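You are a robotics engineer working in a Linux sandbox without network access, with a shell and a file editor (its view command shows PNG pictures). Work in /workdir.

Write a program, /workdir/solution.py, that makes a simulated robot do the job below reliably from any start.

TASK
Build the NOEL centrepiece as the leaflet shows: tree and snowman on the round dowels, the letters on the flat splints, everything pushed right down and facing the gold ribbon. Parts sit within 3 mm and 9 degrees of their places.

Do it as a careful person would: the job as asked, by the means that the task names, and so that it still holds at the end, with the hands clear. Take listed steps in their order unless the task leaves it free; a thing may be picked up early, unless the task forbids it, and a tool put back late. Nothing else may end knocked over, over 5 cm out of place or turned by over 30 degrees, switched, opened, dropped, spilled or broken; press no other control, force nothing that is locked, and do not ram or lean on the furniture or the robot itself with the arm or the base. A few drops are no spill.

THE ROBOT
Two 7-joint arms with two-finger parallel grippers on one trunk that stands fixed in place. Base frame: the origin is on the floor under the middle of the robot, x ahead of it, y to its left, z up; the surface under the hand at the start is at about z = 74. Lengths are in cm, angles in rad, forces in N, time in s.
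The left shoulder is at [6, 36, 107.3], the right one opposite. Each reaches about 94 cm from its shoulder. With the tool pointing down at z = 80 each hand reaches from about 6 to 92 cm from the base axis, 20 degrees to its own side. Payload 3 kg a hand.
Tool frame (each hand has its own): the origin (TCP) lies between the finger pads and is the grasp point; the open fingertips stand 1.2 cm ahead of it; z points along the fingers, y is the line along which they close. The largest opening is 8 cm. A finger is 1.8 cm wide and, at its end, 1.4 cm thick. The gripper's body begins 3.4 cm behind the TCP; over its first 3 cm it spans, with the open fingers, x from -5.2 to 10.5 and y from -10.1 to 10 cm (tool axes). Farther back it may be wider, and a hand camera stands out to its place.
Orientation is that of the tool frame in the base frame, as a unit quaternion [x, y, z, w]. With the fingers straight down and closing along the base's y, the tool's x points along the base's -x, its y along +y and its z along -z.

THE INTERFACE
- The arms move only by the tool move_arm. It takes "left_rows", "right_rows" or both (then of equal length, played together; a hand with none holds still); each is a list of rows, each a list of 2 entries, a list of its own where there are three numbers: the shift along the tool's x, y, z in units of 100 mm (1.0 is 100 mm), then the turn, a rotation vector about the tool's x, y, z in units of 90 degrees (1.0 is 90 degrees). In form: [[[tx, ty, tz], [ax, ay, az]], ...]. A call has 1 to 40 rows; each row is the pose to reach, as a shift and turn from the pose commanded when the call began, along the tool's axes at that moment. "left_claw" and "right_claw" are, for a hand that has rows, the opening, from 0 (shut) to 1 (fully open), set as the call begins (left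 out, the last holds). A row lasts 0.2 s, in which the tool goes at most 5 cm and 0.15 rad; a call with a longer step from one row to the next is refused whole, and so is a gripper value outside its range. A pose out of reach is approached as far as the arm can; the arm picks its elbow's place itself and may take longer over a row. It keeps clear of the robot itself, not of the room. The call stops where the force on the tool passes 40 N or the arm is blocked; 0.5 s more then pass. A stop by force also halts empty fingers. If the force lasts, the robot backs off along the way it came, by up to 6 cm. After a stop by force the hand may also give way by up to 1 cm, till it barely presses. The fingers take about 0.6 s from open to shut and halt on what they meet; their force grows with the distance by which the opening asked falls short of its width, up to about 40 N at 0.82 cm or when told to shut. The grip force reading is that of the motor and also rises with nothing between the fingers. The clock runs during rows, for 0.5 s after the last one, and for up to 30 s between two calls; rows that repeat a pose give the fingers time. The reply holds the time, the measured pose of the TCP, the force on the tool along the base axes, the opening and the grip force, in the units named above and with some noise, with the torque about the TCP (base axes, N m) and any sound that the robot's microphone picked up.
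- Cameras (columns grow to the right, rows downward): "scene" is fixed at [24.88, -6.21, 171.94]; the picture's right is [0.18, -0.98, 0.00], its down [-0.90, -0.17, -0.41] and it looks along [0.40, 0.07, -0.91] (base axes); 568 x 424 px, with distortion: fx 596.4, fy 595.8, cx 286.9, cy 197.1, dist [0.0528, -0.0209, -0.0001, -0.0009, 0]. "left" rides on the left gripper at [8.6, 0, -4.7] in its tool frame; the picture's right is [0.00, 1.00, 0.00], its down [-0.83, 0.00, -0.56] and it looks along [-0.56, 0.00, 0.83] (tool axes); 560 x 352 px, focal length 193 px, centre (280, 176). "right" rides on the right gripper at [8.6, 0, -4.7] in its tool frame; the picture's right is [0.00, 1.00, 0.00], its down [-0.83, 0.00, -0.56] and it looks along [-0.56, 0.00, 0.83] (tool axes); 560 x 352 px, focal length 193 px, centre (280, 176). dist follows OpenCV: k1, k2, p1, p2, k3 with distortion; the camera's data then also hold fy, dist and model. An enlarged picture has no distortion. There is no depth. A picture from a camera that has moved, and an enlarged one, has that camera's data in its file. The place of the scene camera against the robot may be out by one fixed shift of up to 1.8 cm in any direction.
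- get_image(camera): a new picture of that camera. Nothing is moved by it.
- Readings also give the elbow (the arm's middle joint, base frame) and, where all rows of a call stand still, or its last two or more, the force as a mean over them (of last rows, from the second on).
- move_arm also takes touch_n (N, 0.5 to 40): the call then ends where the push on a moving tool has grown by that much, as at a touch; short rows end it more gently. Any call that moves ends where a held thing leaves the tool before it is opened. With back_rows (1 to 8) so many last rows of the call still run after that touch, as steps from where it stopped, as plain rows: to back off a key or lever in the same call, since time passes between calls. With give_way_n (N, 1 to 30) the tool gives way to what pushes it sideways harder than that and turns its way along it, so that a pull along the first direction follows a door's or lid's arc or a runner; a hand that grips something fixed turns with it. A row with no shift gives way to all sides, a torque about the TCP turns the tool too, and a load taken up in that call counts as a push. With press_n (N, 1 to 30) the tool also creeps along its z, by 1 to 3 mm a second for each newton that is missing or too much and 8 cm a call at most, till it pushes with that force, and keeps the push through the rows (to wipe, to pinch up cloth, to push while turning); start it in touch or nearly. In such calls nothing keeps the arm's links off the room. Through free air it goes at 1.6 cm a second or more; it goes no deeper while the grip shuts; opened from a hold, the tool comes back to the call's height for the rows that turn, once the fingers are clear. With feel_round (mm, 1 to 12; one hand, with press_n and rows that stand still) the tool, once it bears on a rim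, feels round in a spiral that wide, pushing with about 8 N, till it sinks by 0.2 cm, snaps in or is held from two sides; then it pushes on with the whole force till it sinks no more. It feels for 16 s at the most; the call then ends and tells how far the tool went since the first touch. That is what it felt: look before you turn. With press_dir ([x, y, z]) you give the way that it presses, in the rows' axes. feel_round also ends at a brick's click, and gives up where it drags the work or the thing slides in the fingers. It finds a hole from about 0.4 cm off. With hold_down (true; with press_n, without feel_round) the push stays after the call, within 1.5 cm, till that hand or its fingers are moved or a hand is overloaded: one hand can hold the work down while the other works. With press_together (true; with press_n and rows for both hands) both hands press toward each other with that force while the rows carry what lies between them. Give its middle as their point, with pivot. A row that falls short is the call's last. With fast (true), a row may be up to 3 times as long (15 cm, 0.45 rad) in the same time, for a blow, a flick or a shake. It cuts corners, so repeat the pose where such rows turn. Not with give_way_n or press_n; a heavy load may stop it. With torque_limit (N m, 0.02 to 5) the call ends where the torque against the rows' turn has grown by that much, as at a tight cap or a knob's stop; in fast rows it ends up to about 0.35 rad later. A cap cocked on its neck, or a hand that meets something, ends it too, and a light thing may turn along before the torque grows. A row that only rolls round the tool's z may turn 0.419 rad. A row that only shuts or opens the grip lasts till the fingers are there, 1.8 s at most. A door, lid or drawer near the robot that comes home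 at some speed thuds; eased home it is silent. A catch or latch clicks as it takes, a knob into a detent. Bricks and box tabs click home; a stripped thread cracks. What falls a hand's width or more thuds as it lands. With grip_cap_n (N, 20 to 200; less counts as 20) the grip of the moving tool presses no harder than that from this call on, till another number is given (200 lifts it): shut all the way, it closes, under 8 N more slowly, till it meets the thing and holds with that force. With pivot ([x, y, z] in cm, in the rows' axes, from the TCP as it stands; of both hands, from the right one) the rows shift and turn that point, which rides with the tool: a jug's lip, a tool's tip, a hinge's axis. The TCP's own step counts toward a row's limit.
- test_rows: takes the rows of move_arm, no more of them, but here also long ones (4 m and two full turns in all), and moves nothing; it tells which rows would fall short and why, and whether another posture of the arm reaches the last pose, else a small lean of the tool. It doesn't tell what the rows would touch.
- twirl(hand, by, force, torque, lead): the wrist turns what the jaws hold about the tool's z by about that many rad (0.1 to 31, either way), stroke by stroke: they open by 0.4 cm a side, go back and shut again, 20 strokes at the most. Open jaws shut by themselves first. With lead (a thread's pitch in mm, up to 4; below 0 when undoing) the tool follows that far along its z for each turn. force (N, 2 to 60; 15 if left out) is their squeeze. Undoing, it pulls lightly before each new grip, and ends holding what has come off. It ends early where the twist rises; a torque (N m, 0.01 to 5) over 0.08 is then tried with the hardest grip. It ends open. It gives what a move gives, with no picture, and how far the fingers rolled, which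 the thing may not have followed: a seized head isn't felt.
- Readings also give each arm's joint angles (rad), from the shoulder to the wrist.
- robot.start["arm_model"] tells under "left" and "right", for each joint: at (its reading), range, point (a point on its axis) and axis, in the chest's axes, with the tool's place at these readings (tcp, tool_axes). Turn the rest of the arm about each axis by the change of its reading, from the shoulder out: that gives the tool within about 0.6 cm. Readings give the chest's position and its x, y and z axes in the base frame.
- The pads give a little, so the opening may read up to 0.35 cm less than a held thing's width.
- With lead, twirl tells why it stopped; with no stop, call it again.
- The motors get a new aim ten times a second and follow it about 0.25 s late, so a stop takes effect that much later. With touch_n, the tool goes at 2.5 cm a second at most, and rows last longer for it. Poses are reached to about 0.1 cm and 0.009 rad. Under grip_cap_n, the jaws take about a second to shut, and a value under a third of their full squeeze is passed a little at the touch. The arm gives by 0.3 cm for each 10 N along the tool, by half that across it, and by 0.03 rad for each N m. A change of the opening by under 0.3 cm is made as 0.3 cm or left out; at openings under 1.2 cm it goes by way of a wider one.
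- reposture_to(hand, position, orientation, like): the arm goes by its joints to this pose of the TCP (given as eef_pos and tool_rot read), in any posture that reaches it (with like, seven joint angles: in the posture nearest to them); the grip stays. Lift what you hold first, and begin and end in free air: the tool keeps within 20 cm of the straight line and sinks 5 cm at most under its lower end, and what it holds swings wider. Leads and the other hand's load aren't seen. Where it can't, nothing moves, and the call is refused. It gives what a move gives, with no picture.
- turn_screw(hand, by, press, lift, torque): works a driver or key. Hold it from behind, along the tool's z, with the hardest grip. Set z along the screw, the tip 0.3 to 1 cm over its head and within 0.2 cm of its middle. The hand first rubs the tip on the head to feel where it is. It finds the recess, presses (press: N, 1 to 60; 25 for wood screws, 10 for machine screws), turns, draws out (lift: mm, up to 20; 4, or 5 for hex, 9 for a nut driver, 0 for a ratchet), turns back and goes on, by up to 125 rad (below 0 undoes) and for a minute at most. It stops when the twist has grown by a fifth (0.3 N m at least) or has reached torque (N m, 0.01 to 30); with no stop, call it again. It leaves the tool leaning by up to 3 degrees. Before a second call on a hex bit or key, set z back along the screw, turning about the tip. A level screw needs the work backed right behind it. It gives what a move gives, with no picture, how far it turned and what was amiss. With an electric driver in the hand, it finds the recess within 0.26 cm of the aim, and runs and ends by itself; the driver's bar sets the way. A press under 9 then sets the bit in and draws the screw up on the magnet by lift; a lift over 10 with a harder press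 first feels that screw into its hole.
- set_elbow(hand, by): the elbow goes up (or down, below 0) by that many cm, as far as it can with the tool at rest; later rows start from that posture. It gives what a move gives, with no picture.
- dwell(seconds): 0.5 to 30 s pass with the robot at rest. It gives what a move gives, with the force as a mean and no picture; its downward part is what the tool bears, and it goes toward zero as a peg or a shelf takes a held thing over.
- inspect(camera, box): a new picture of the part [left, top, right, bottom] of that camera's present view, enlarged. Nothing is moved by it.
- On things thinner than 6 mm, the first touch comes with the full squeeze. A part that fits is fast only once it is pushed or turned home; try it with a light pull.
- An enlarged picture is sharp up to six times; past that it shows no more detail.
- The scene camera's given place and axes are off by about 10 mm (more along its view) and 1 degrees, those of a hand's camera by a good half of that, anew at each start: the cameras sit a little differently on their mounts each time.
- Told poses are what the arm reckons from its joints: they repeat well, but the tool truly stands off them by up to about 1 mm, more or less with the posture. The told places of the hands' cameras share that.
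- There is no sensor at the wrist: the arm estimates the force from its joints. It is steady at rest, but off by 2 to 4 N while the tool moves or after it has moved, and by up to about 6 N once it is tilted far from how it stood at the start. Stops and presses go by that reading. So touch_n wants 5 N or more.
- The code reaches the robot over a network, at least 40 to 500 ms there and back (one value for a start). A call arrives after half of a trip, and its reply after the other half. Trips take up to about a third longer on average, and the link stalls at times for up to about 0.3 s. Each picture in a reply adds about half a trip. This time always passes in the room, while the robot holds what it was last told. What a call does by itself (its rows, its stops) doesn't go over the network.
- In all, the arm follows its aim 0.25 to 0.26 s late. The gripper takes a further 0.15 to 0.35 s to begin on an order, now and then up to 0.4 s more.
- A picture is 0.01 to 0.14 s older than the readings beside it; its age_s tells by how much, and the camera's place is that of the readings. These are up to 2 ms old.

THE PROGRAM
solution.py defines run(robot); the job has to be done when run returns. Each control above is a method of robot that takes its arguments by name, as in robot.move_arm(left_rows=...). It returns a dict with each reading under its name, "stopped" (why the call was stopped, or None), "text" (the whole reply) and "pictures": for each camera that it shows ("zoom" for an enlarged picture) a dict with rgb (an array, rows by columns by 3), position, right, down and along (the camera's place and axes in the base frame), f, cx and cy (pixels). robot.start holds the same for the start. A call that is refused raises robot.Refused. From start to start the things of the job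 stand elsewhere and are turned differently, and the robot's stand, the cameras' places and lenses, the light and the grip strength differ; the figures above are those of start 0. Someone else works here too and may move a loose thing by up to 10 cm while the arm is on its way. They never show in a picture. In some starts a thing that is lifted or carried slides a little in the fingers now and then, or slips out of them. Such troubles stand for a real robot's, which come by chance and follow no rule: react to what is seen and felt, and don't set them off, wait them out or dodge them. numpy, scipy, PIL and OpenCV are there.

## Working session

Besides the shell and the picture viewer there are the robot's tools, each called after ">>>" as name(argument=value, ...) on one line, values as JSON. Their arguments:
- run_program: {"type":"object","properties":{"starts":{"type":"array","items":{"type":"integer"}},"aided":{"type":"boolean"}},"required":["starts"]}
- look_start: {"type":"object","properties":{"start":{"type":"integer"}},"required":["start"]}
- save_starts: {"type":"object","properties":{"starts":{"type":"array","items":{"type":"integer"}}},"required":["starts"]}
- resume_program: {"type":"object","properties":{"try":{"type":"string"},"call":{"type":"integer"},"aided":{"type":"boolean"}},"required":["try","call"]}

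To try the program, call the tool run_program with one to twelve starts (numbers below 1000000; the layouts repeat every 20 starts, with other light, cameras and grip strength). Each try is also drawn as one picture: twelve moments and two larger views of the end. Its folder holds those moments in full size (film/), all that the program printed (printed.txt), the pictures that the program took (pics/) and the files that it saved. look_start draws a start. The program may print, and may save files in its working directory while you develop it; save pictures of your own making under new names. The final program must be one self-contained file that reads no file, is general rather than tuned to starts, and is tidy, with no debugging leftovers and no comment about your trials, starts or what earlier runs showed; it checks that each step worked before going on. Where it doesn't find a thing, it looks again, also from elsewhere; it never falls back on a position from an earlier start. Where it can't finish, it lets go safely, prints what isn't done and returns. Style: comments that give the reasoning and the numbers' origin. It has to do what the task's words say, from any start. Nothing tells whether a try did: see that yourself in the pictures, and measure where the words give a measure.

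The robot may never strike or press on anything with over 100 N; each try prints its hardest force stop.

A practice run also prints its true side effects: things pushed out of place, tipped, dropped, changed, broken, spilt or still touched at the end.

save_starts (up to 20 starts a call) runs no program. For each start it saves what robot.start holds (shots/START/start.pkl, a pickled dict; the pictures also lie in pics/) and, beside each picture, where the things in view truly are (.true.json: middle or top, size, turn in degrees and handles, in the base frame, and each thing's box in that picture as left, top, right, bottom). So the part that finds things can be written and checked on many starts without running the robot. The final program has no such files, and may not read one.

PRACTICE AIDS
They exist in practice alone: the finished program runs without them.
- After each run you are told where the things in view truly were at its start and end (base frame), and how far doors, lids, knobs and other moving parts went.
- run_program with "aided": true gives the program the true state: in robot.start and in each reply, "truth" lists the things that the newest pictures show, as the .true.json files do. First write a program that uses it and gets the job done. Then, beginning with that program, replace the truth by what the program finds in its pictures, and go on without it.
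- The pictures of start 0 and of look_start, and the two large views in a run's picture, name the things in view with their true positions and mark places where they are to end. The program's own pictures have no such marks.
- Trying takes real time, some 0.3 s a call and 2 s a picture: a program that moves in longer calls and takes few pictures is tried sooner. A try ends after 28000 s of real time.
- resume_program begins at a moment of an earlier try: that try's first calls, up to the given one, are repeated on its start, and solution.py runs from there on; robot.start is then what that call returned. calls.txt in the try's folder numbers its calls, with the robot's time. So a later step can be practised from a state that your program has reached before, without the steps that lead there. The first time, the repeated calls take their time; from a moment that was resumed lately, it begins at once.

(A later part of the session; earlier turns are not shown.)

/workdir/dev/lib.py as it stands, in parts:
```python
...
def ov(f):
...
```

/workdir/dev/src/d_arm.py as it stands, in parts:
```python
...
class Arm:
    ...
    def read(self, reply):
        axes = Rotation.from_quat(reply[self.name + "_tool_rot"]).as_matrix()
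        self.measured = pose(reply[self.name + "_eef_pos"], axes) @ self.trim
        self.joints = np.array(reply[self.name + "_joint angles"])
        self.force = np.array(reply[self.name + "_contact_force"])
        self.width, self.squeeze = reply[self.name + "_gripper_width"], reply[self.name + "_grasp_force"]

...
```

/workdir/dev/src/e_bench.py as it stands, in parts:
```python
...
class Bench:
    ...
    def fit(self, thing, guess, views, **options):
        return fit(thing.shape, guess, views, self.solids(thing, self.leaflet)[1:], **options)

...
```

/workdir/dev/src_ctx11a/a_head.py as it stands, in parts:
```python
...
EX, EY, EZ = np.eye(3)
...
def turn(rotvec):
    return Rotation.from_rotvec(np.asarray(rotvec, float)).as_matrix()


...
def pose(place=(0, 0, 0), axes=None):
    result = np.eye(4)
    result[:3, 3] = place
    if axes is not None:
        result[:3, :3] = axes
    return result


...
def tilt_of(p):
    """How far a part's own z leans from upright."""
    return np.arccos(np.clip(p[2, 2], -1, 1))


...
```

```bash
cd /workdir/dev; cat src/c_wsearch.py; cat src/b_yparts.py; cat src/c_view.py
```

```text
# ---------------------------------------------------------------- searching for a shape


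def best_views(views, point, count=5):
    """The views that show a point largest."""
    return sorted((v for v in views if v.inside(v.project(point), 15) and v.scale(point) < v.f / 6),
                  key=lambda v: -v.scale(point))[:count]


def turns_about_z(axes, count, span=2 * np.pi):
    return [turn(EZ * span * k / count) @ axes for k in range(count)]


def spiral(count):
    """Directions spread evenly from straight up to straight down, a golden angle apart."""
    heights, bearings = np.linspace(1, -1, count), 2.4 * np.arange(count)
    return np.c_[np.sqrt(1 - heights ** 2)[:, None] * np.c_[np.cos(bearings), np.sin(bearings)], heights]


def resting_sides(shape):
    """The normals of those sides of a shape's hull that have its weight over them."""
    hull, weight = Convex(shape.corners), shape.skin.mean(0)
    feet = weight - hull.normals * (hull.normals @ weight + hull.offsets)[:, None]
    return hull.normals[hull.distance(feet) < 1e-3]


def stances_on(downs, shape, symmetry):
    """The axes of a shape with any of these directions down, in turns that move its ends by 7 mm."""
    kept, stances = [], []
    for down in downs:
        if all(axes @ down @ other < 0.98 for other in kept for axes in turns_about_z(np.eye(3), symmetry)):
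            kept.append(down)
            count = 1 if symmetry > 2 and abs(down[2]) > 0.99 else round(9 * shape.radius)
            stances += turns_about_z(turn(swing(down, -EZ)), count)
    return stances


def painted_cells(paint, cells, views, cell, known):
    """Those ground cells near which most views agree that something of this paint stands, besides the known things."""
    standing = np.zeros(len(cells), bool)
    for height in (0.3, 1.0, 2.0):
        points, votes, seeing = cells + EZ * height, 0, 0
        for view in views:
            sees = view.inside(view.project(points))
            votes = votes + sees * view.paint_maps(paint)[0][view.nearest(points)] / 255
            seeing = seeing + sees
        index = np.flatnonzero((votes > 0.55 * seeing) & (votes > 1.2))
        for shape, placed in known:
            if shape.paint == paint:
                index = index[shape.distance(apply(inverse(placed), points[index])) > 0.25]
        standing[index] = True
    near = KDTree(cells[standing]).query(cells, distance_upper_bound=5 * cell)[0] if standing.any() else np.inf
    return cells[np.isfinite(near) & np.ones(len(cells), bool)]


def search(shape, stances, cells, views, count=6, tile=6.0):
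    """The poses, among the stances (axes) set down on the cells, whose outlines lie best on
    edges of the shape's paint. Within a tile the outline is taken to be the same."""
    found = []
    tiles = np.unique(cells[:, :2] // tile, axis=0, return_inverse=True)[1].ravel()
    for group in (cells[tiles == k] for k in np.unique(tiles)):
        centre = group.mean(0)
        chosen = best_views(views, centre + EZ)
        for axes in stances if len(chosen) > 1 else ():
            placed = shape.set_on(centre, axes)
            body = apply(placed, 0.8 * shape.skin[::max(len(shape.skin) // 12, 1)] + 0.2 * shape.middle)
            scores = []
            for view in chosen:
                index, _, points, _, normals = outline(shape, placed, view)
                keep = np.flatnonzero(shape.paints[index] == list(PAINTS).index(shape.paint))
                if len(keep) > 10:
                    keep = keep[np.linspace(0, len(keep) - 1, 48).astype(int)]
                    painted, edges = view.paint_maps(shape.paint)
                    directions = np.round(np.arctan2(normals[keep, 1], normals[keep, 0]) * 8 / np.pi).astype(int) % 8
                    shifts = (group - centre)[:, None]
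                    scores.append(edges[(directions, *view.nearest(points[keep] + shifts))].mean(1)
                                  * (0.3 + painted[view.nearest(body + shifts)].mean(1) / 255))
            if len(scores) > 1:
                score = np.sum(scores, 0) / (len(scores) + 0.3)
                found.append((score.max(), shifted(placed, group[score.argmax()] - centre)))
    kept = []
    for _, placed in sorted(found, key=lambda entry: -entry[0]):
        if all(np.linalg.norm(apply(placed, shape.middle) - apply(other, shape.middle)) > 0.8
               or gap(placed, other)[1] > 0.7 for other in kept):
            kept.append(placed)
            if len(kept) == count:
                break
    return kept


def best_turn(shape, placed, views, others, upright):
    """A ball's outline says nothing of its turn, and most letters look the same upside down. Of the turns
    that keep the outline, this is the one that puts bores, slots, beads and nose on spots of their paints."""
    if shape.paint == "white":
        pivot, spins = shape.pieces[0].middle, np.array(turns_about_z(np.eye(3), 48))
        choices = [axes for up in ([EZ] if upright else spiral(300)) for axes in turn(swing(EZ, up)) @ spins]
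    else:
        pivot = shape.middle
        choices = [placed[:3, :3] @ flip for flip in map(turn, np.pi * np.eye(3))
                   if shape.distance((shape.corners - pivot) @ flip + pivot).max() < 0.1]
    choices = np.array([placed[:3, :3], *choices])
    spots = [(paint, middle, normal, 0.35) for paint, middle, normal, _ in shape.marks]
    spots += [("orange", shape.pieces[1].middle, -EX, -0.2)] if shape is HEAD else []
    centre, score = apply(placed, pivot), 0.15 * len(views) * (choices[:, 2, 2] > 0.995)  # most often it stands
    for view in views:
        scale, eye = view.scale(centre), view.camera[:3, 3]
        front = centre + shape.radius * unit(eye - centre)
        if any(other.hides(apply(inverse(where), eye), apply(inverse(where), front[None]))[0] for other, where in others):
            continue
        view = view.cut(view.project(centre[None]), 6 * scale)[0]
        fine, coarse = view.colours(0.05 * scale), view.colours(0.4 * scale)
        contrast = np.clip(np.linalg.norm(fine - coarse, axis=2) / (coarse.max(2) + 0.1) / 0.3 - 0.2, 0, 1)
        contrast *= fine.min(2) < coarse.min(2)
        for paint, middle, normal, facing in spots:
            shown = cv2.GaussianBlur(likeness(fine, list(PAINTS).index(paint)) * contrast, (0, 0), 0.15 * scale)
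            sees = choices @ normal @ unit(eye - centre) > facing
            score = score + sees * (np.minimum(2 * shown[view.nearest(centre + choices @ (middle - pivot))], 1) - 0.15)
    return pose(centre, choices[score.argmax()]) @ pose(-pivot)
# ---------------------------------------------------------------- the kit
# Sizes are as measured in close pictures of the kit. A part's frame lies in the middle of its foot, on
# its hole or slot, z up; in its place its axes are the plinth's, so its front faces -x.


def bar(left, right, low, high):
    return [(left, low), (right, low), (right, high), (left, high)]


def letter_shape(outlines):
    return Shape([("red", prism(outline, 2.0)) for outline in outlines], [("dark", EZ * 0.05, -EZ, 0.18)])


def letter_o():
    corner = [(1.15 + 1.4 * np.cos(a), 1.7 + 1.4 * np.sin(a)) for a in np.radians((0, 30, 60, 90))]
    quarters = list(itertools.product((-1, 1), repeat=2))
    sides = [[(s * u, 3.1 + t * v) for u, v in [*corner, (1.05, 3.1)] for t in (-1, 1)] for s in (-1, 1)]
    ends = [bar(-1.15, 1.15, 0, 1.5), bar(-1.15, 1.15, 4.7, 6.2)]
    fillets = [[(s * u, 3.1 + t * v) for u, v in ((1.05, 1.6), (0.6, 1.6), (1.05, 1.15))] for s, t in quarters]
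    return letter_shape(sides + ends + fillets)


def tier_shape(radius, top):
    return Shape([("green", lathe([(radius, 0), (radius, 0.72), (top, 1.93)]))],
                 [("dark", EZ * 1.83, EZ, 0.32), ("dark", EZ * 0.1, -EZ, 0.32)])


def star_shape():
    tips = [((1.9, 0.85)[k % 2] * np.sin(k * np.pi / 5), 2.6 + (1.9, 0.85)[k % 2] * np.cos(k * np.pi / 5))
            for k in range(10)]
    points = [prism([(0, 2.6), tips[k - 1], tips[k], tips[k + 1]], 1.0) for k in range(0, 10, 2)]
    foot = [lathe([(1.0, 0), (1.0, 0.18), (0.7, 0.35)], 24), lathe([(0.55, 0.2), (0.55, 1.5), (0.3, 2.0)], 24)]
    return Shape([("gold", piece) for piece in points + foot])


def ball_shape(radius, height, beads, extras=()):
    """A ball with its middle at a height, cut flat at both ends and bored through; beads are
    (paint, bearing, elevation, radius)."""
    angles = np.linspace(-1, 1, 11) * np.arcsin(height / radius)
    marks = [("dark", EZ * (height + s * (height - 0.04)), s * EZ, 0.38) for s in (1, -1)]
    for paint, bearing, elevation, size in beads:
        out = turn(EZ * bearing) @ (-np.cos(elevation), 0, np.sin(elevation))
        marks.append((paint, EZ * height + out * (radius + 0.03), out, size))
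    return Shape([("white", lathe([(radius * np.cos(a), height + radius * np.sin(a)) for a in angles], 24)), *extras],
                 marks)


DOWEL = Shape([("wood", lathe([(0.135, 0), (0.3, 0.35), (0.3, 10.55), (0.135, 10.9)], 16))])
SPLINT = Shape([("wood", np.vstack([box((-0.15, -0.4, 0.25), (0.15, 0.4, 2.95)),
                                    box((-0.063, -0.24, 0), (0.063, 0.24, 3.2))]))], spacing=0.1)
TIERS = [tier_shape(*radii) for radii in ((2.8, 1.7), (2.3, 1.2), (1.8, 0.7), (1.3, 0.6))]
STAR = star_shape()
BODY = ball_shape(2.5, 2.25, [("red", 0, elevation, 0.2) for elevation in (0.45, 0.09, -0.25)])
HEAD = ball_shape(1.95, 1.75, [("black", bearing, 0.29, 0.17) for bearing in (-0.38, 0.38)],
                  [("orange", lathe([(0.27, 1.8), (0.05, 2.92)], 12) @ turn(EY * -np.pi / 2).T + EZ * 1.75)])
HAT = Shape([("black", lathe([(1.7, 0), (1.7, 0.24)])), ("red", lathe([(1.11, 0.24), (1.11, 0.73)])),
             ("black", lathe([(1.11, 0.73), (1.11, 2.1)]))], bands=[("red", 1.11, 0.25, 0.73)])
# The N's slot is under its left leg, the others' in their middles.
LETTER_N = letter_shape([bar(-0.75, 0.75, 0, 6.2), bar(2.85, 4.35, 0, 6.2),
                         [(-0.75, 6.2), (0.75, 6.2), (4.35, 0), (2.85, 0)]])
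LETTER_O = letter_o()
LETTER_E = letter_shape([bar(-2.25, -0.65, 0, 6.2), bar(-0.65, 2.25, 0, 1.5), bar(-0.65, 1.75, 2.4, 3.8),
                         bar(-0.65, 2.25, 4.7, 6.2)])
LETTER_L = letter_shape([bar(-2.2, -0.6, 0, 6.2), bar(-0.6, 2.2, 0, 1.5)])

DOWEL_RACK = Shape([("wood", box((-1.3, -3.3, 0), (1.3, 3.3, 2.4)))])
SPLINT_RACK = Shape([("wood", box((-1.3, -5.2, 0), (1.3, 5.2, 1.4)))])
# The leaflet leans back on its props; its frame lies under the middle of its lower edge.
LEAFLET = Shape([("cream", np.array([(x, y, z) for x, z in ((0, 0.4), (15.3, 26.9), (19.3, 0), (0.7, 0))
                                     for y in (-21, 21)]))], spacing=0.8)
# ---------------------------------------------------------------- pictures


class View:
    """A hand camera's picture with the camera's pose."""

    def __init__(self, data, arm):
        told = pose(data["position"], np.array([data["right"], data["down"], data["along"]]).T)
        self.tool = squared(told @ inverse(MOUNT))
        self.camera = self.tool @ arm.mount
        self.f, self.middle = data["f"], np.array([data["cx"], data["cy"]])
        self.rgb = data["rgb"]
        self.height, self.width = self.rgb.shape[:2]
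        self.opening, self.load, self.gains = arm.width, arm.load, arm.gains
        self.maps = {}  # of one paint at a time, as they are big

    def project(self, points):
        seen = (np.asarray(points) - self.camera[:3, 3]) @ self.camera[:3, :3]
        return self.f * seen[..., :2] / np.maximum(seen[..., 2:], 0.5) + self.middle

    def scale(self, points):
        """Pixels per cm at points."""
        return self.f / np.maximum((points - self.camera[:3, 3]) @ self.camera[:3, 2], 0.5)

    def inside(self, pixels, border=1):
        return ((pixels >= border) & (pixels <= (self.width - 1 - border, self.height - 1 - border))).all(-1)

    def cut(self, pixels, margin):
        """The part of this view round some pixels, and its corner in the whole."""
        low, high = (np.clip(bound, 0, (self.width - 1, self.height - 1)).astype(int)
                     for bound in (pixels.min(0) - margin, pixels.max(0) + margin))
        part = copy.copy(self)
        part.rgb, part.middle = self.rgb[low[1]:high[1] + 1, low[0]:high[0] + 1], self.middle - low
        part.height, part.width = part.rgb.shape[:2]
        return part, low

    def colours(self, blur):
        """The picture with the plinth's white as (1, 1, 1), blurred by that many pixels."""
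        return cv2.GaussianBlur(cv2.transform(np.float32(self.rgb), np.diag(self.gains)), (0, 0), max(blur, 0.7))

    def paint_maps(self, paint):
        """Where the paint shows, and where its edges run for each of eight directions of their
        normals. These are smeared by 3 pixels, about a cell of the search."""
        if paint not in self.maps:
            colours = self.colours(1)
            painted = likeness(colours, list(PAINTS).index(paint))
            dx, dy = (cv2.Sobel(colours, -1, *order, scale=0.25) for order in ((1, 0), (0, 1)))
            xx, xy, yy = (dx * dx).sum(2), (dx * dy).sum(2), (dy * dy).sum(2)
            contrast = np.sqrt(xx + yy) / (colours.max(2) + 0.15)
            strength = contrast / (contrast + 0.06) * (contrast > 0.025) * cv2.dilate(painted, np.ones((5, 5)))
            direction = np.arctan2(2 * xy, xx - yy)  # twice the normal's angle
            edges = (strength * np.maximum(np.cos(direction - k * np.pi / 4), 0) ** 2 for k in range(8))
            edges = [cv2.blur(cv2.dilate(np.uint8(255 * edge), np.ones((5, 5))), (7, 7)) for edge in edges]
            self.maps = {paint: (np.uint8(255 * painted), np.array(edges))}
        return self.maps[paint]

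    def nearest(self, points):
        """Row and column indexes of the pixels that show the points."""
        pixels = (self.project(points) + 0.5).astype(np.int32)
        return np.clip(pixels[..., 1], 0, self.height - 1), np.clip(pixels[..., 0], 0, self.width - 1)


def sample(image, pixels):
    """Bilinear lookup of an array of pixel places."""
    flat = np.asarray(pixels, np.float32).reshape(-1, 2)
    padded = np.pad(flat, ((0, -len(flat) % 1024), (0, 0))).reshape(-1, 1024, 2)
    values = cv2.remap(image, padded, None, cv2.INTER_LINEAR, borderMode=cv2.BORDER_REPLICATE)
    return values.reshape(-1, *image.shape[2:])[:len(flat)].reshape(*pixels.shape[:-1], *image.shape[2:])


def stitch(quarters):
    """One picture from four. Each has its own exposure, so they are evened out at the seams."""
    def beside(left, right):
        ratio = np.median((right[:, 0].sum(1) + 1) / (left[:, -1].sum(1) + 1)) ** 0.5
        return np.hstack([left * ratio, right / ratio]).astype(np.float32)

    upper, lower = (beside(*pair).swapaxes(0, 1) for pair in np.float32(quarters).reshape(2, 2, *quarters[0].shape))
    whole = beside(upper, lower).swapaxes(0, 1)
    return np.ascontiguousarray(whole.clip(0, 255).round(), np.uint8)


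def likeness(colours, paints):
    """From 0 to 1, how well colours fit paints (indexes into PAINTS)."""
    logs = np.log(colours + 0.03)
    traits = np.stack([logs[..., 0] - logs[..., 1], logs[..., 2] - logs[..., 1], colours.max(-1)], -1)
    margin = np.minimum(traits - PAINT_BOXES[paints, 0], PAINT_BOXES[paints, 1] - traits)
    return np.clip(1 + margin / np.float32((0.15, 0.15, 0.1)), 0, 1).prod(-1)


# ---------------------------------------------------------------- fitting a shape to pictures


def outline(shape, placed, view, others=()):
    """The edge samples of a shape that a view shows: their indexes, which are creases, their
    places, pixels and outward normals in the picture. Others are (shape, pose) pairs that may hide it."""
    eye = view.camera[:3, 3]
    index, crease = shape.visible(apply(np.linalg.inv(placed), eye))
    points = apply(placed, shape.points[index])
    pixels = view.project(points)
    keep = view.inside(pixels, 4)
    middle = apply(placed, shape.middle) - eye
    for other, where in others:
        apart = np.linalg.norm(np.cross(unit(middle), apply(where, other.middle) - eye))
        if apart < shape.radius + other.radius:
            back = inverse(where)
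            keep &= ~other.hides(apply(back, eye), apply(back @ placed, shape.lifted[index]))
    index, crease, points, pixels = index[keep], crease[keep], points[keep], pixels[keep]
    along = view.project(points + 0.01 * shape.tangents[index] @ placed[:3, :3].T) - pixels
    normals = along[:, ::-1] * (1, -1) / np.maximum(np.linalg.norm(along, axis=1), 1e-9)[:, None]
    out = view.project(points + 0.01 * shape.outward[index] @ placed[:3, :3].T) - pixels
    return index, crease, points, pixels, normals * np.where(np.sum(out * normals, 1) < 0, -1, 1)[:, None]


def find_edges(view, pixels, normals, paints, crease, reach):
    """For each sample, the offset in pixels to the best edge within reach (pixels) along its
    normal that has the sample's paint on its inner side, and how sure that edge is (0 to 1)."""
    step = max(reach / 8, 0.75)
    count = max(int(np.ceil(reach / step)), 3)
    lines = pixels[:, None] + normals[:, None] * step * np.arange(-count - 4, count + 5)[:, None]
    aside = (normals[:, ::-1] * (1, -1))[:, None] * 1.5 * step
    part, corner = view.cut(pixels, (count + 9) * step)
    strips = sample(part.colours(0.8 * step), np.stack([lines - aside, lines, lines + aside]) - corner)
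    colours = strips.mean(0)
    fits = likeness(colours, paints[:, None])
    slope = np.linalg.norm(colours[:, 4:-2] - colours[:, 2:-4], axis=2)
    before, peak, after = slope[:, :-2], slope[:, 1:-1], slope[:, 2:]
    inner, outer = np.maximum(fits[:, :-8], fits[:, 2:-6]), fits[:, 8:]
    grain = 1.3 * np.percentile(np.linalg.norm(strips[0] - strips[2], axis=2), 25)  # along an edge, little else changes
    contrast = np.maximum(peak - grain, 0) / (colours[:, 4:-4].max(2) + 0.15)
    sure = np.clip((contrast - 0.005) / 0.035, 0, 1) * inner * ((peak >= before) & (peak > after))
    sure *= np.where(crease[:, None], outer, 1)
    places = np.arange(-count, count + 1)
    merit = sure * np.minimum(contrast, 0.3) ** 0.5 * np.where(crease[:, None], 1, 1 - 0.6 * outer)
    best = np.argmax(merit * np.exp(-(places / count) ** 2), 1)
    before, peak, after, sure = (a[np.arange(len(best)), best] for a in (before, peak, after, sure))
    fraction = np.clip(0.5 * (after - before) / np.maximum(2 * peak - before - after, 1e-6), -0.5, 0.5)
    return (places[best] + fraction) * step, sure


def squashed(view, factor):
    """Foam in the grip shows scaled along the closing line: that map of space."""
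    return view.tool @ np.diag([1, factor, 1, 1]) @ inverse(view.tool)


def fit(shape, guess, views, others=(), reaches=(0.4, 0.25, 0.12, 0.08), spread=(1, 1, 1, 0.5, 0.5, 0.5),
        axes=np.eye(3), pivot=None, squash=(1, 1e-4), slack=0.06):
    """Moves a shape from a guessed pose until its edges lie on those in the views, searching
    within each of the reaches (cm) in turn. The guess is trusted to the spread: shifts of the pivot
    along, and turns about, the axes. Squash is the guess and spread of a held part's scaling.
    Each view may be out of place by the slack, as the arm's error changes with its posture.
    Returns the pose, the share of the edges that were found (0 to 1), and their length in cm."""
    pivot = shape.middle if pivot is None else pivot
    spread = np.r_[spread, squash[1], [slack] * 3 * len(views)]
    basis = linalg.block_diag(axes, axes, np.eye(len(spread) - 6)) * spread
    total, placed = np.zeros(len(spread)), guess  # the total is in spreads
    for reach in (*reaches, None):
        rows, misses, weights, found, seen = [], [], [], 0, 0
        centre, changes = apply(placed, pivot), basis @ total
        for view, column in zip(views, itertools.count(7, 3)):
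            warp = pose(changes[column:column + 3]) @ squashed(view, squash[0] + changes[6])
            index, crease, points, pixels, normals = outline(shape, warp @ placed, view, [*others, *in_the_way(view, shape)])
            if len(index) < 4:
                continue
            scale = view.scale(points)
            offsets, sure = find_edges(view, pixels, normals, shape.paints[index], crease,
                                       (reach or 0.08) * np.median(scale))
            # The direction in space in which a sample has to move to cross its edge fastest.
            across = np.c_[normals, -np.sum(normals * (pixels - view.middle), 1) / view.f] @ view.camera[:3, :3].T
            pulled, closing, plain = across @ warp[:3, :3], view.tool[:3, 1], apply(placed, shape.points[index])
            rows.append(np.zeros((len(index), len(spread))))
            rows[-1][:, :6] = np.c_[pulled, np.cross(plain - centre, pulled)]
            rows[-1][:, 6] = (across @ closing) * ((plain - view.tool[:3, 3]) @ closing)
            rows[-1][:, column:column + 3] = across
            misses.append(offsets / scale)
            lengths = shape.lengths[index] * np.where(crease, 0.5, 1)
            # An edge is good to 0.2 mm and half a pixel; each cm of it counts as one measurement.
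            noise = np.hypot(0.02, 0.5 / scale)
            weights.append(np.c_[sure * lengths / noise ** 2, np.hypot(1.5 * noise, 0.3 * (reach or 0))])
            found += np.sum(sure * lengths * np.exp(-(misses[-1] / noise / 2.2) ** 2))
            seen += lengths.sum()
        if not rows:
            return guess, 0, 0
        if reach is None:
            return squared(placed), found / seen, seen
        rows, misses, (weights, widths) = np.vstack(rows) @ basis, np.concatenate(misses), np.vstack(weights).T
        step = np.zeros(len(spread))
        for widening in (3, 2, 1.3, 1, 1):
            robust = weights / (1 + ((misses - rows @ step) / (widening * widths)) ** 2) ** 2
            step = np.linalg.solve(rows.T * robust @ rows + np.eye(len(step)), rows.T * robust @ misses - total)
        total += step
        change = basis @ step
        placed = pose(centre + change[:3], turn(change[3:6])) @ pose(-centre) @ placed
```

```bash
cd /workdir/dev; ls ../runs/050_start71/ov | grep -E "^0?(125|116|110|089|119|123)"; cat lib.py | head -60; cat mont.py | head -30
```

```text
089_study_body.jpg
089_study_body.pkl
110_study_body.jpg
110_study_body.pkl
116_study_body.jpg
116_study_body.pkl
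119_hand_body.jpg
119_hand_body.pkl
123_hand_body.jpg
123_hand_body.pkl
125_exam_body.jpg
125_exam_body.pkl
import sys,glob,pickle
G={}
for f in sorted(glob.glob('/workdir/dev/src/*.py')): exec(compile(open(f).read(),f,'exec'),globals())
np.set_printoptions(precision=3,suppress=True,linewidth=200)
class FakeArm:
    def __init__(s,mount,width=8,gains=None): s.mount=mount; s.width=width; s.load=None; s.gains=np.ones(3) if gains is None else gains
def mkview(d,mount,gains=None):
    cam=d['tool']@MOUNT
    return View(dict(position=cam[:3,3],right=cam[:3,0],down=cam[:3,1],along=cam[:3,2],f=d['f'],cx=d['middle'][0],cy=d['middle'][1],rgb=d['rgb']),FakeArm(mount,d['opening'],gains))
STARTS=(0,2,4,7,10,11,15,19)
def load(s,r='012'): return pickle.load(open(f'/workdir/runs/{r}_start{s}/survey.pkl','rb'))
KIT={p.name:p for p in kit()}
def view_of(d):
    rgb=cv2.imdecode(d['jpg'],1)
    v=View.__new__(View); v.tool,v.camera,v.f,v.middle,v.rgb,v.opening,v.gains=d['tool'],d['camera'],d['f'],d['middle'],rgb,d['opening'],d['gains']
    v.height,v.width=rgb.shape[:2]; v.maps={}
    v.load=d['load'] and Load(KIT[d['load'][0]],None,d['load'][1])
    return v
def ov(f):
    d=pickle.load(open(f,'rb')); b=Bench(d['frame']); T={t.name:t for t in b.things}
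    if 'others' in d:
        for n,p in d['others']: T[n].pose=p
        d['part']=T[d['thing']]
    else:
        for t,p in zip(b.things,d['poses']): t.pose=p
        for t,p in zip(b.parts,d['done']): t.done=p
    d['views']=[view_of(v) for v in d['views']]; d['bench']=b; d['T']=T
    return d
def draw(shape,placed,view,others=(),warp=np.eye(4),img=None):
    if img is None: img=np.ascontiguousarray(np.uint8(np.clip(view.rgb,0,255)))
    index,crease,points,pixels,normals=outline(shape,warp@placed,view,[*others,*in_the_way(view,shape)])
    if len(index)<2: return img
    off,sure=find_edges(view,pixels,normals,shape.paints[index],crease,0.08*np.median(view.scale(points)))
    for p,s in zip(pixels,sure):
        cv2.circle(img,tuple(int(round(x)) for x in p*16),24,(0,255,255) if s>0.5 else (255,0,255),-1,cv2.LINE_AA,4)
    return img
def sheet(ims,cols,out='/tmp/m.png',scale=1):
    H=max(i.shape[0] for i in ims); W=max(i.shape[1] for i in ims)
    ims=[np.pad(i,((0,H-i.shape[0]),(0,W-i.shape[1]),(0,0))) for i in ims]
    ims+=[ims[0]*0]*(-len(ims)%cols)
    m=np.vstack([np.hstack(ims[k:k+cols]) for k in range(0,len(ims),cols)])
    cv2.imwrite(out,cv2.resize(m,None,fx=scale,fy=scale,interpolation=cv2.INTER_AREA)[...,::-1])
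import sys
from PIL import Image, ImageDraw
def mont(files,out,cols=2,scale=1.0,rot=False,label=True):
    ims=[Image.open(f).convert('RGB') for f in files]
    W=max(i.width for i in ims); H=max(i.height for i in ims)
    W=int(W*scale);H=int(H*scale)
    rows=(len(ims)+cols-1)//cols
    m=Image.new('RGB',(W*cols,H*rows))
    for k,i in enumerate(ims):
        if rot: i=i.rotate(180)
        i=i.resize((int(i.width*scale),int(i.height*scale)),Image.LANCZOS)
        if label: ImageDraw.Draw(i).text((3,3),files[k].split('/')[-1][:-4],fill=(255,255,0))
        m.paste(i,((k%cols)*W,(k//cols)*H))
    m.save(out)
if __name__=='__main__':
    a=sys.argv[1:]; cols=2; scale=1.0; rot=False; out='/tmp/m.png'
    while a[0].startswith('-'):
        o=a.pop(0)
        if o=='-c': cols=int(a.pop(0))
        if o=='-s': scale=float(a.pop(0))
        if o=='-r': rot=True
        if o=='-o': out=a.pop(0)
    mont(a,out,cols,scale,rot)
```

View /workdir/runs/050_start71/ov/125_exam_body.jpg

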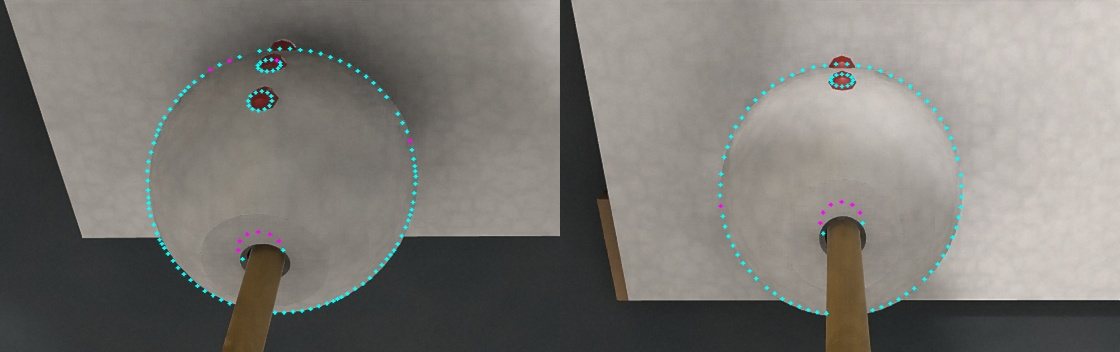

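View /workdir/runs/050_start71/film.png

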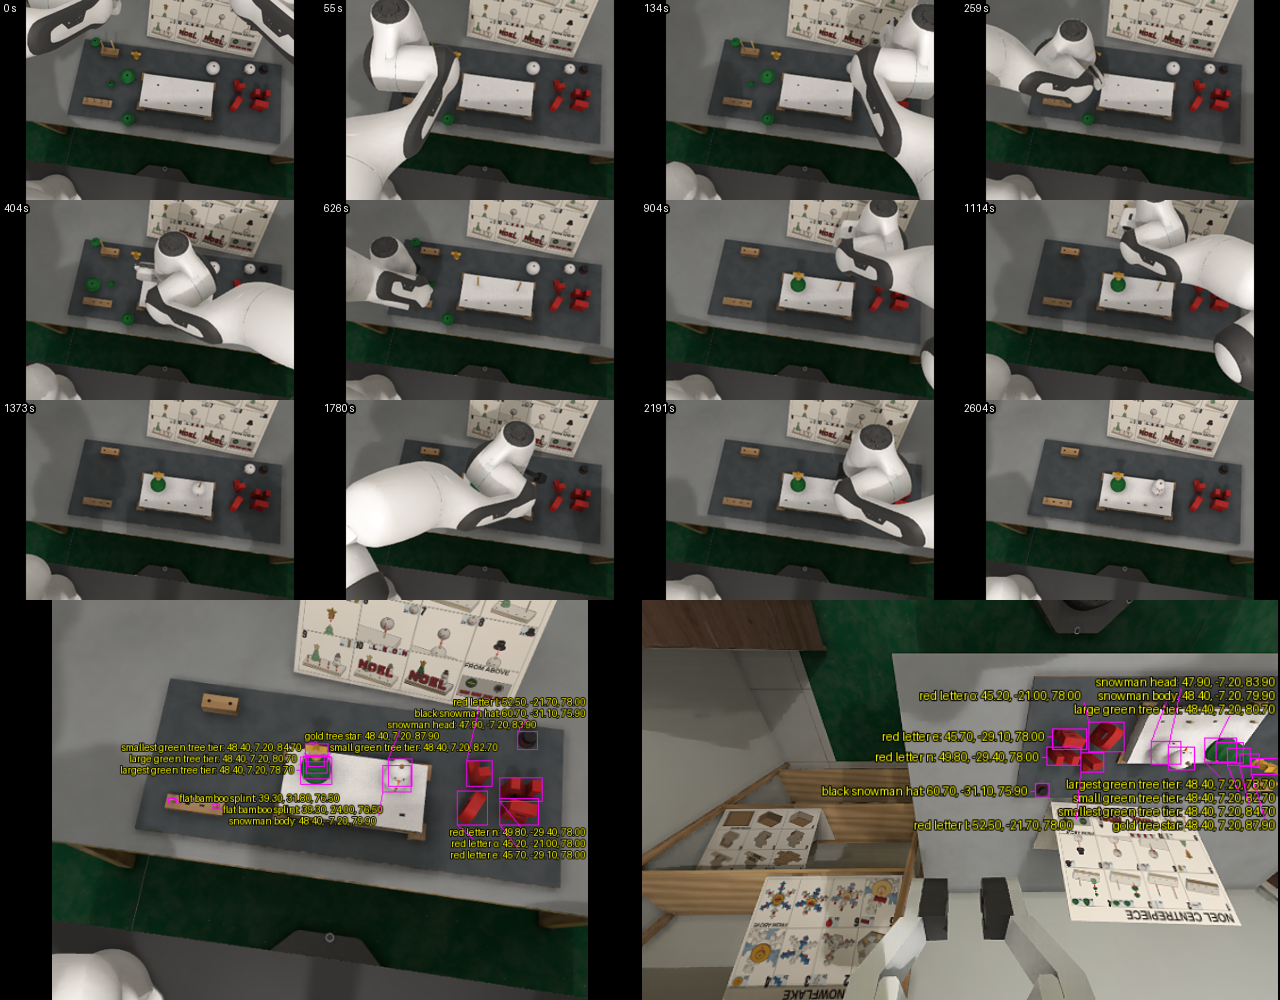

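```bash
cd /workdir/dev; cat > evaltwin.py <<'EOF'
exec(open('/workdir/dev/lib.py').read())
import os
files=[f for r in sys.argv[1:] for f in sorted(glob.glob(f'/workdir/runs/{r}*/ov/*_body.pkl')) if 'study' in f or 'exam' in f]
for f in files:
    d=ov(f); b=d['bench']; part=d['part']; views=d['views']; placed=d['placed'] if 'placed' in d else None
    if placed is None: print(d.keys()); break
    shape=part.shape
    def closely(guess): return b.fit(part, guess, views, reaches=(0.25, 0.15, 0.1), spread=(0.2, 0.2, 0.2, 0.1, 0.1, 0.1), slack=0.03)[:2]
    res=[[closely(placed @ pose(shape.middle, turn(EX*roll)@turn(EY*p)) @ pose(-shape.middle)) for p in (0,0.15,-0.15)] for roll in (0,np.pi)]
    print(f[14:], len(views), 'tilt %.0f'%np.degrees(tilt_of(placed)), np.array([[s for _,s in r] for r in res]).ravel(), 'diff %.3f'%(max(s for _,s in res[0])-max(s for _,s in res[1])), flush=True)
EOF
python3 evaltwin.py 050 049 048
```

```text
dict_keys(['guess', 'X', 'o', 'thing', 'others', 'frame', 'views', 'part', 'bench', 'T'])
```

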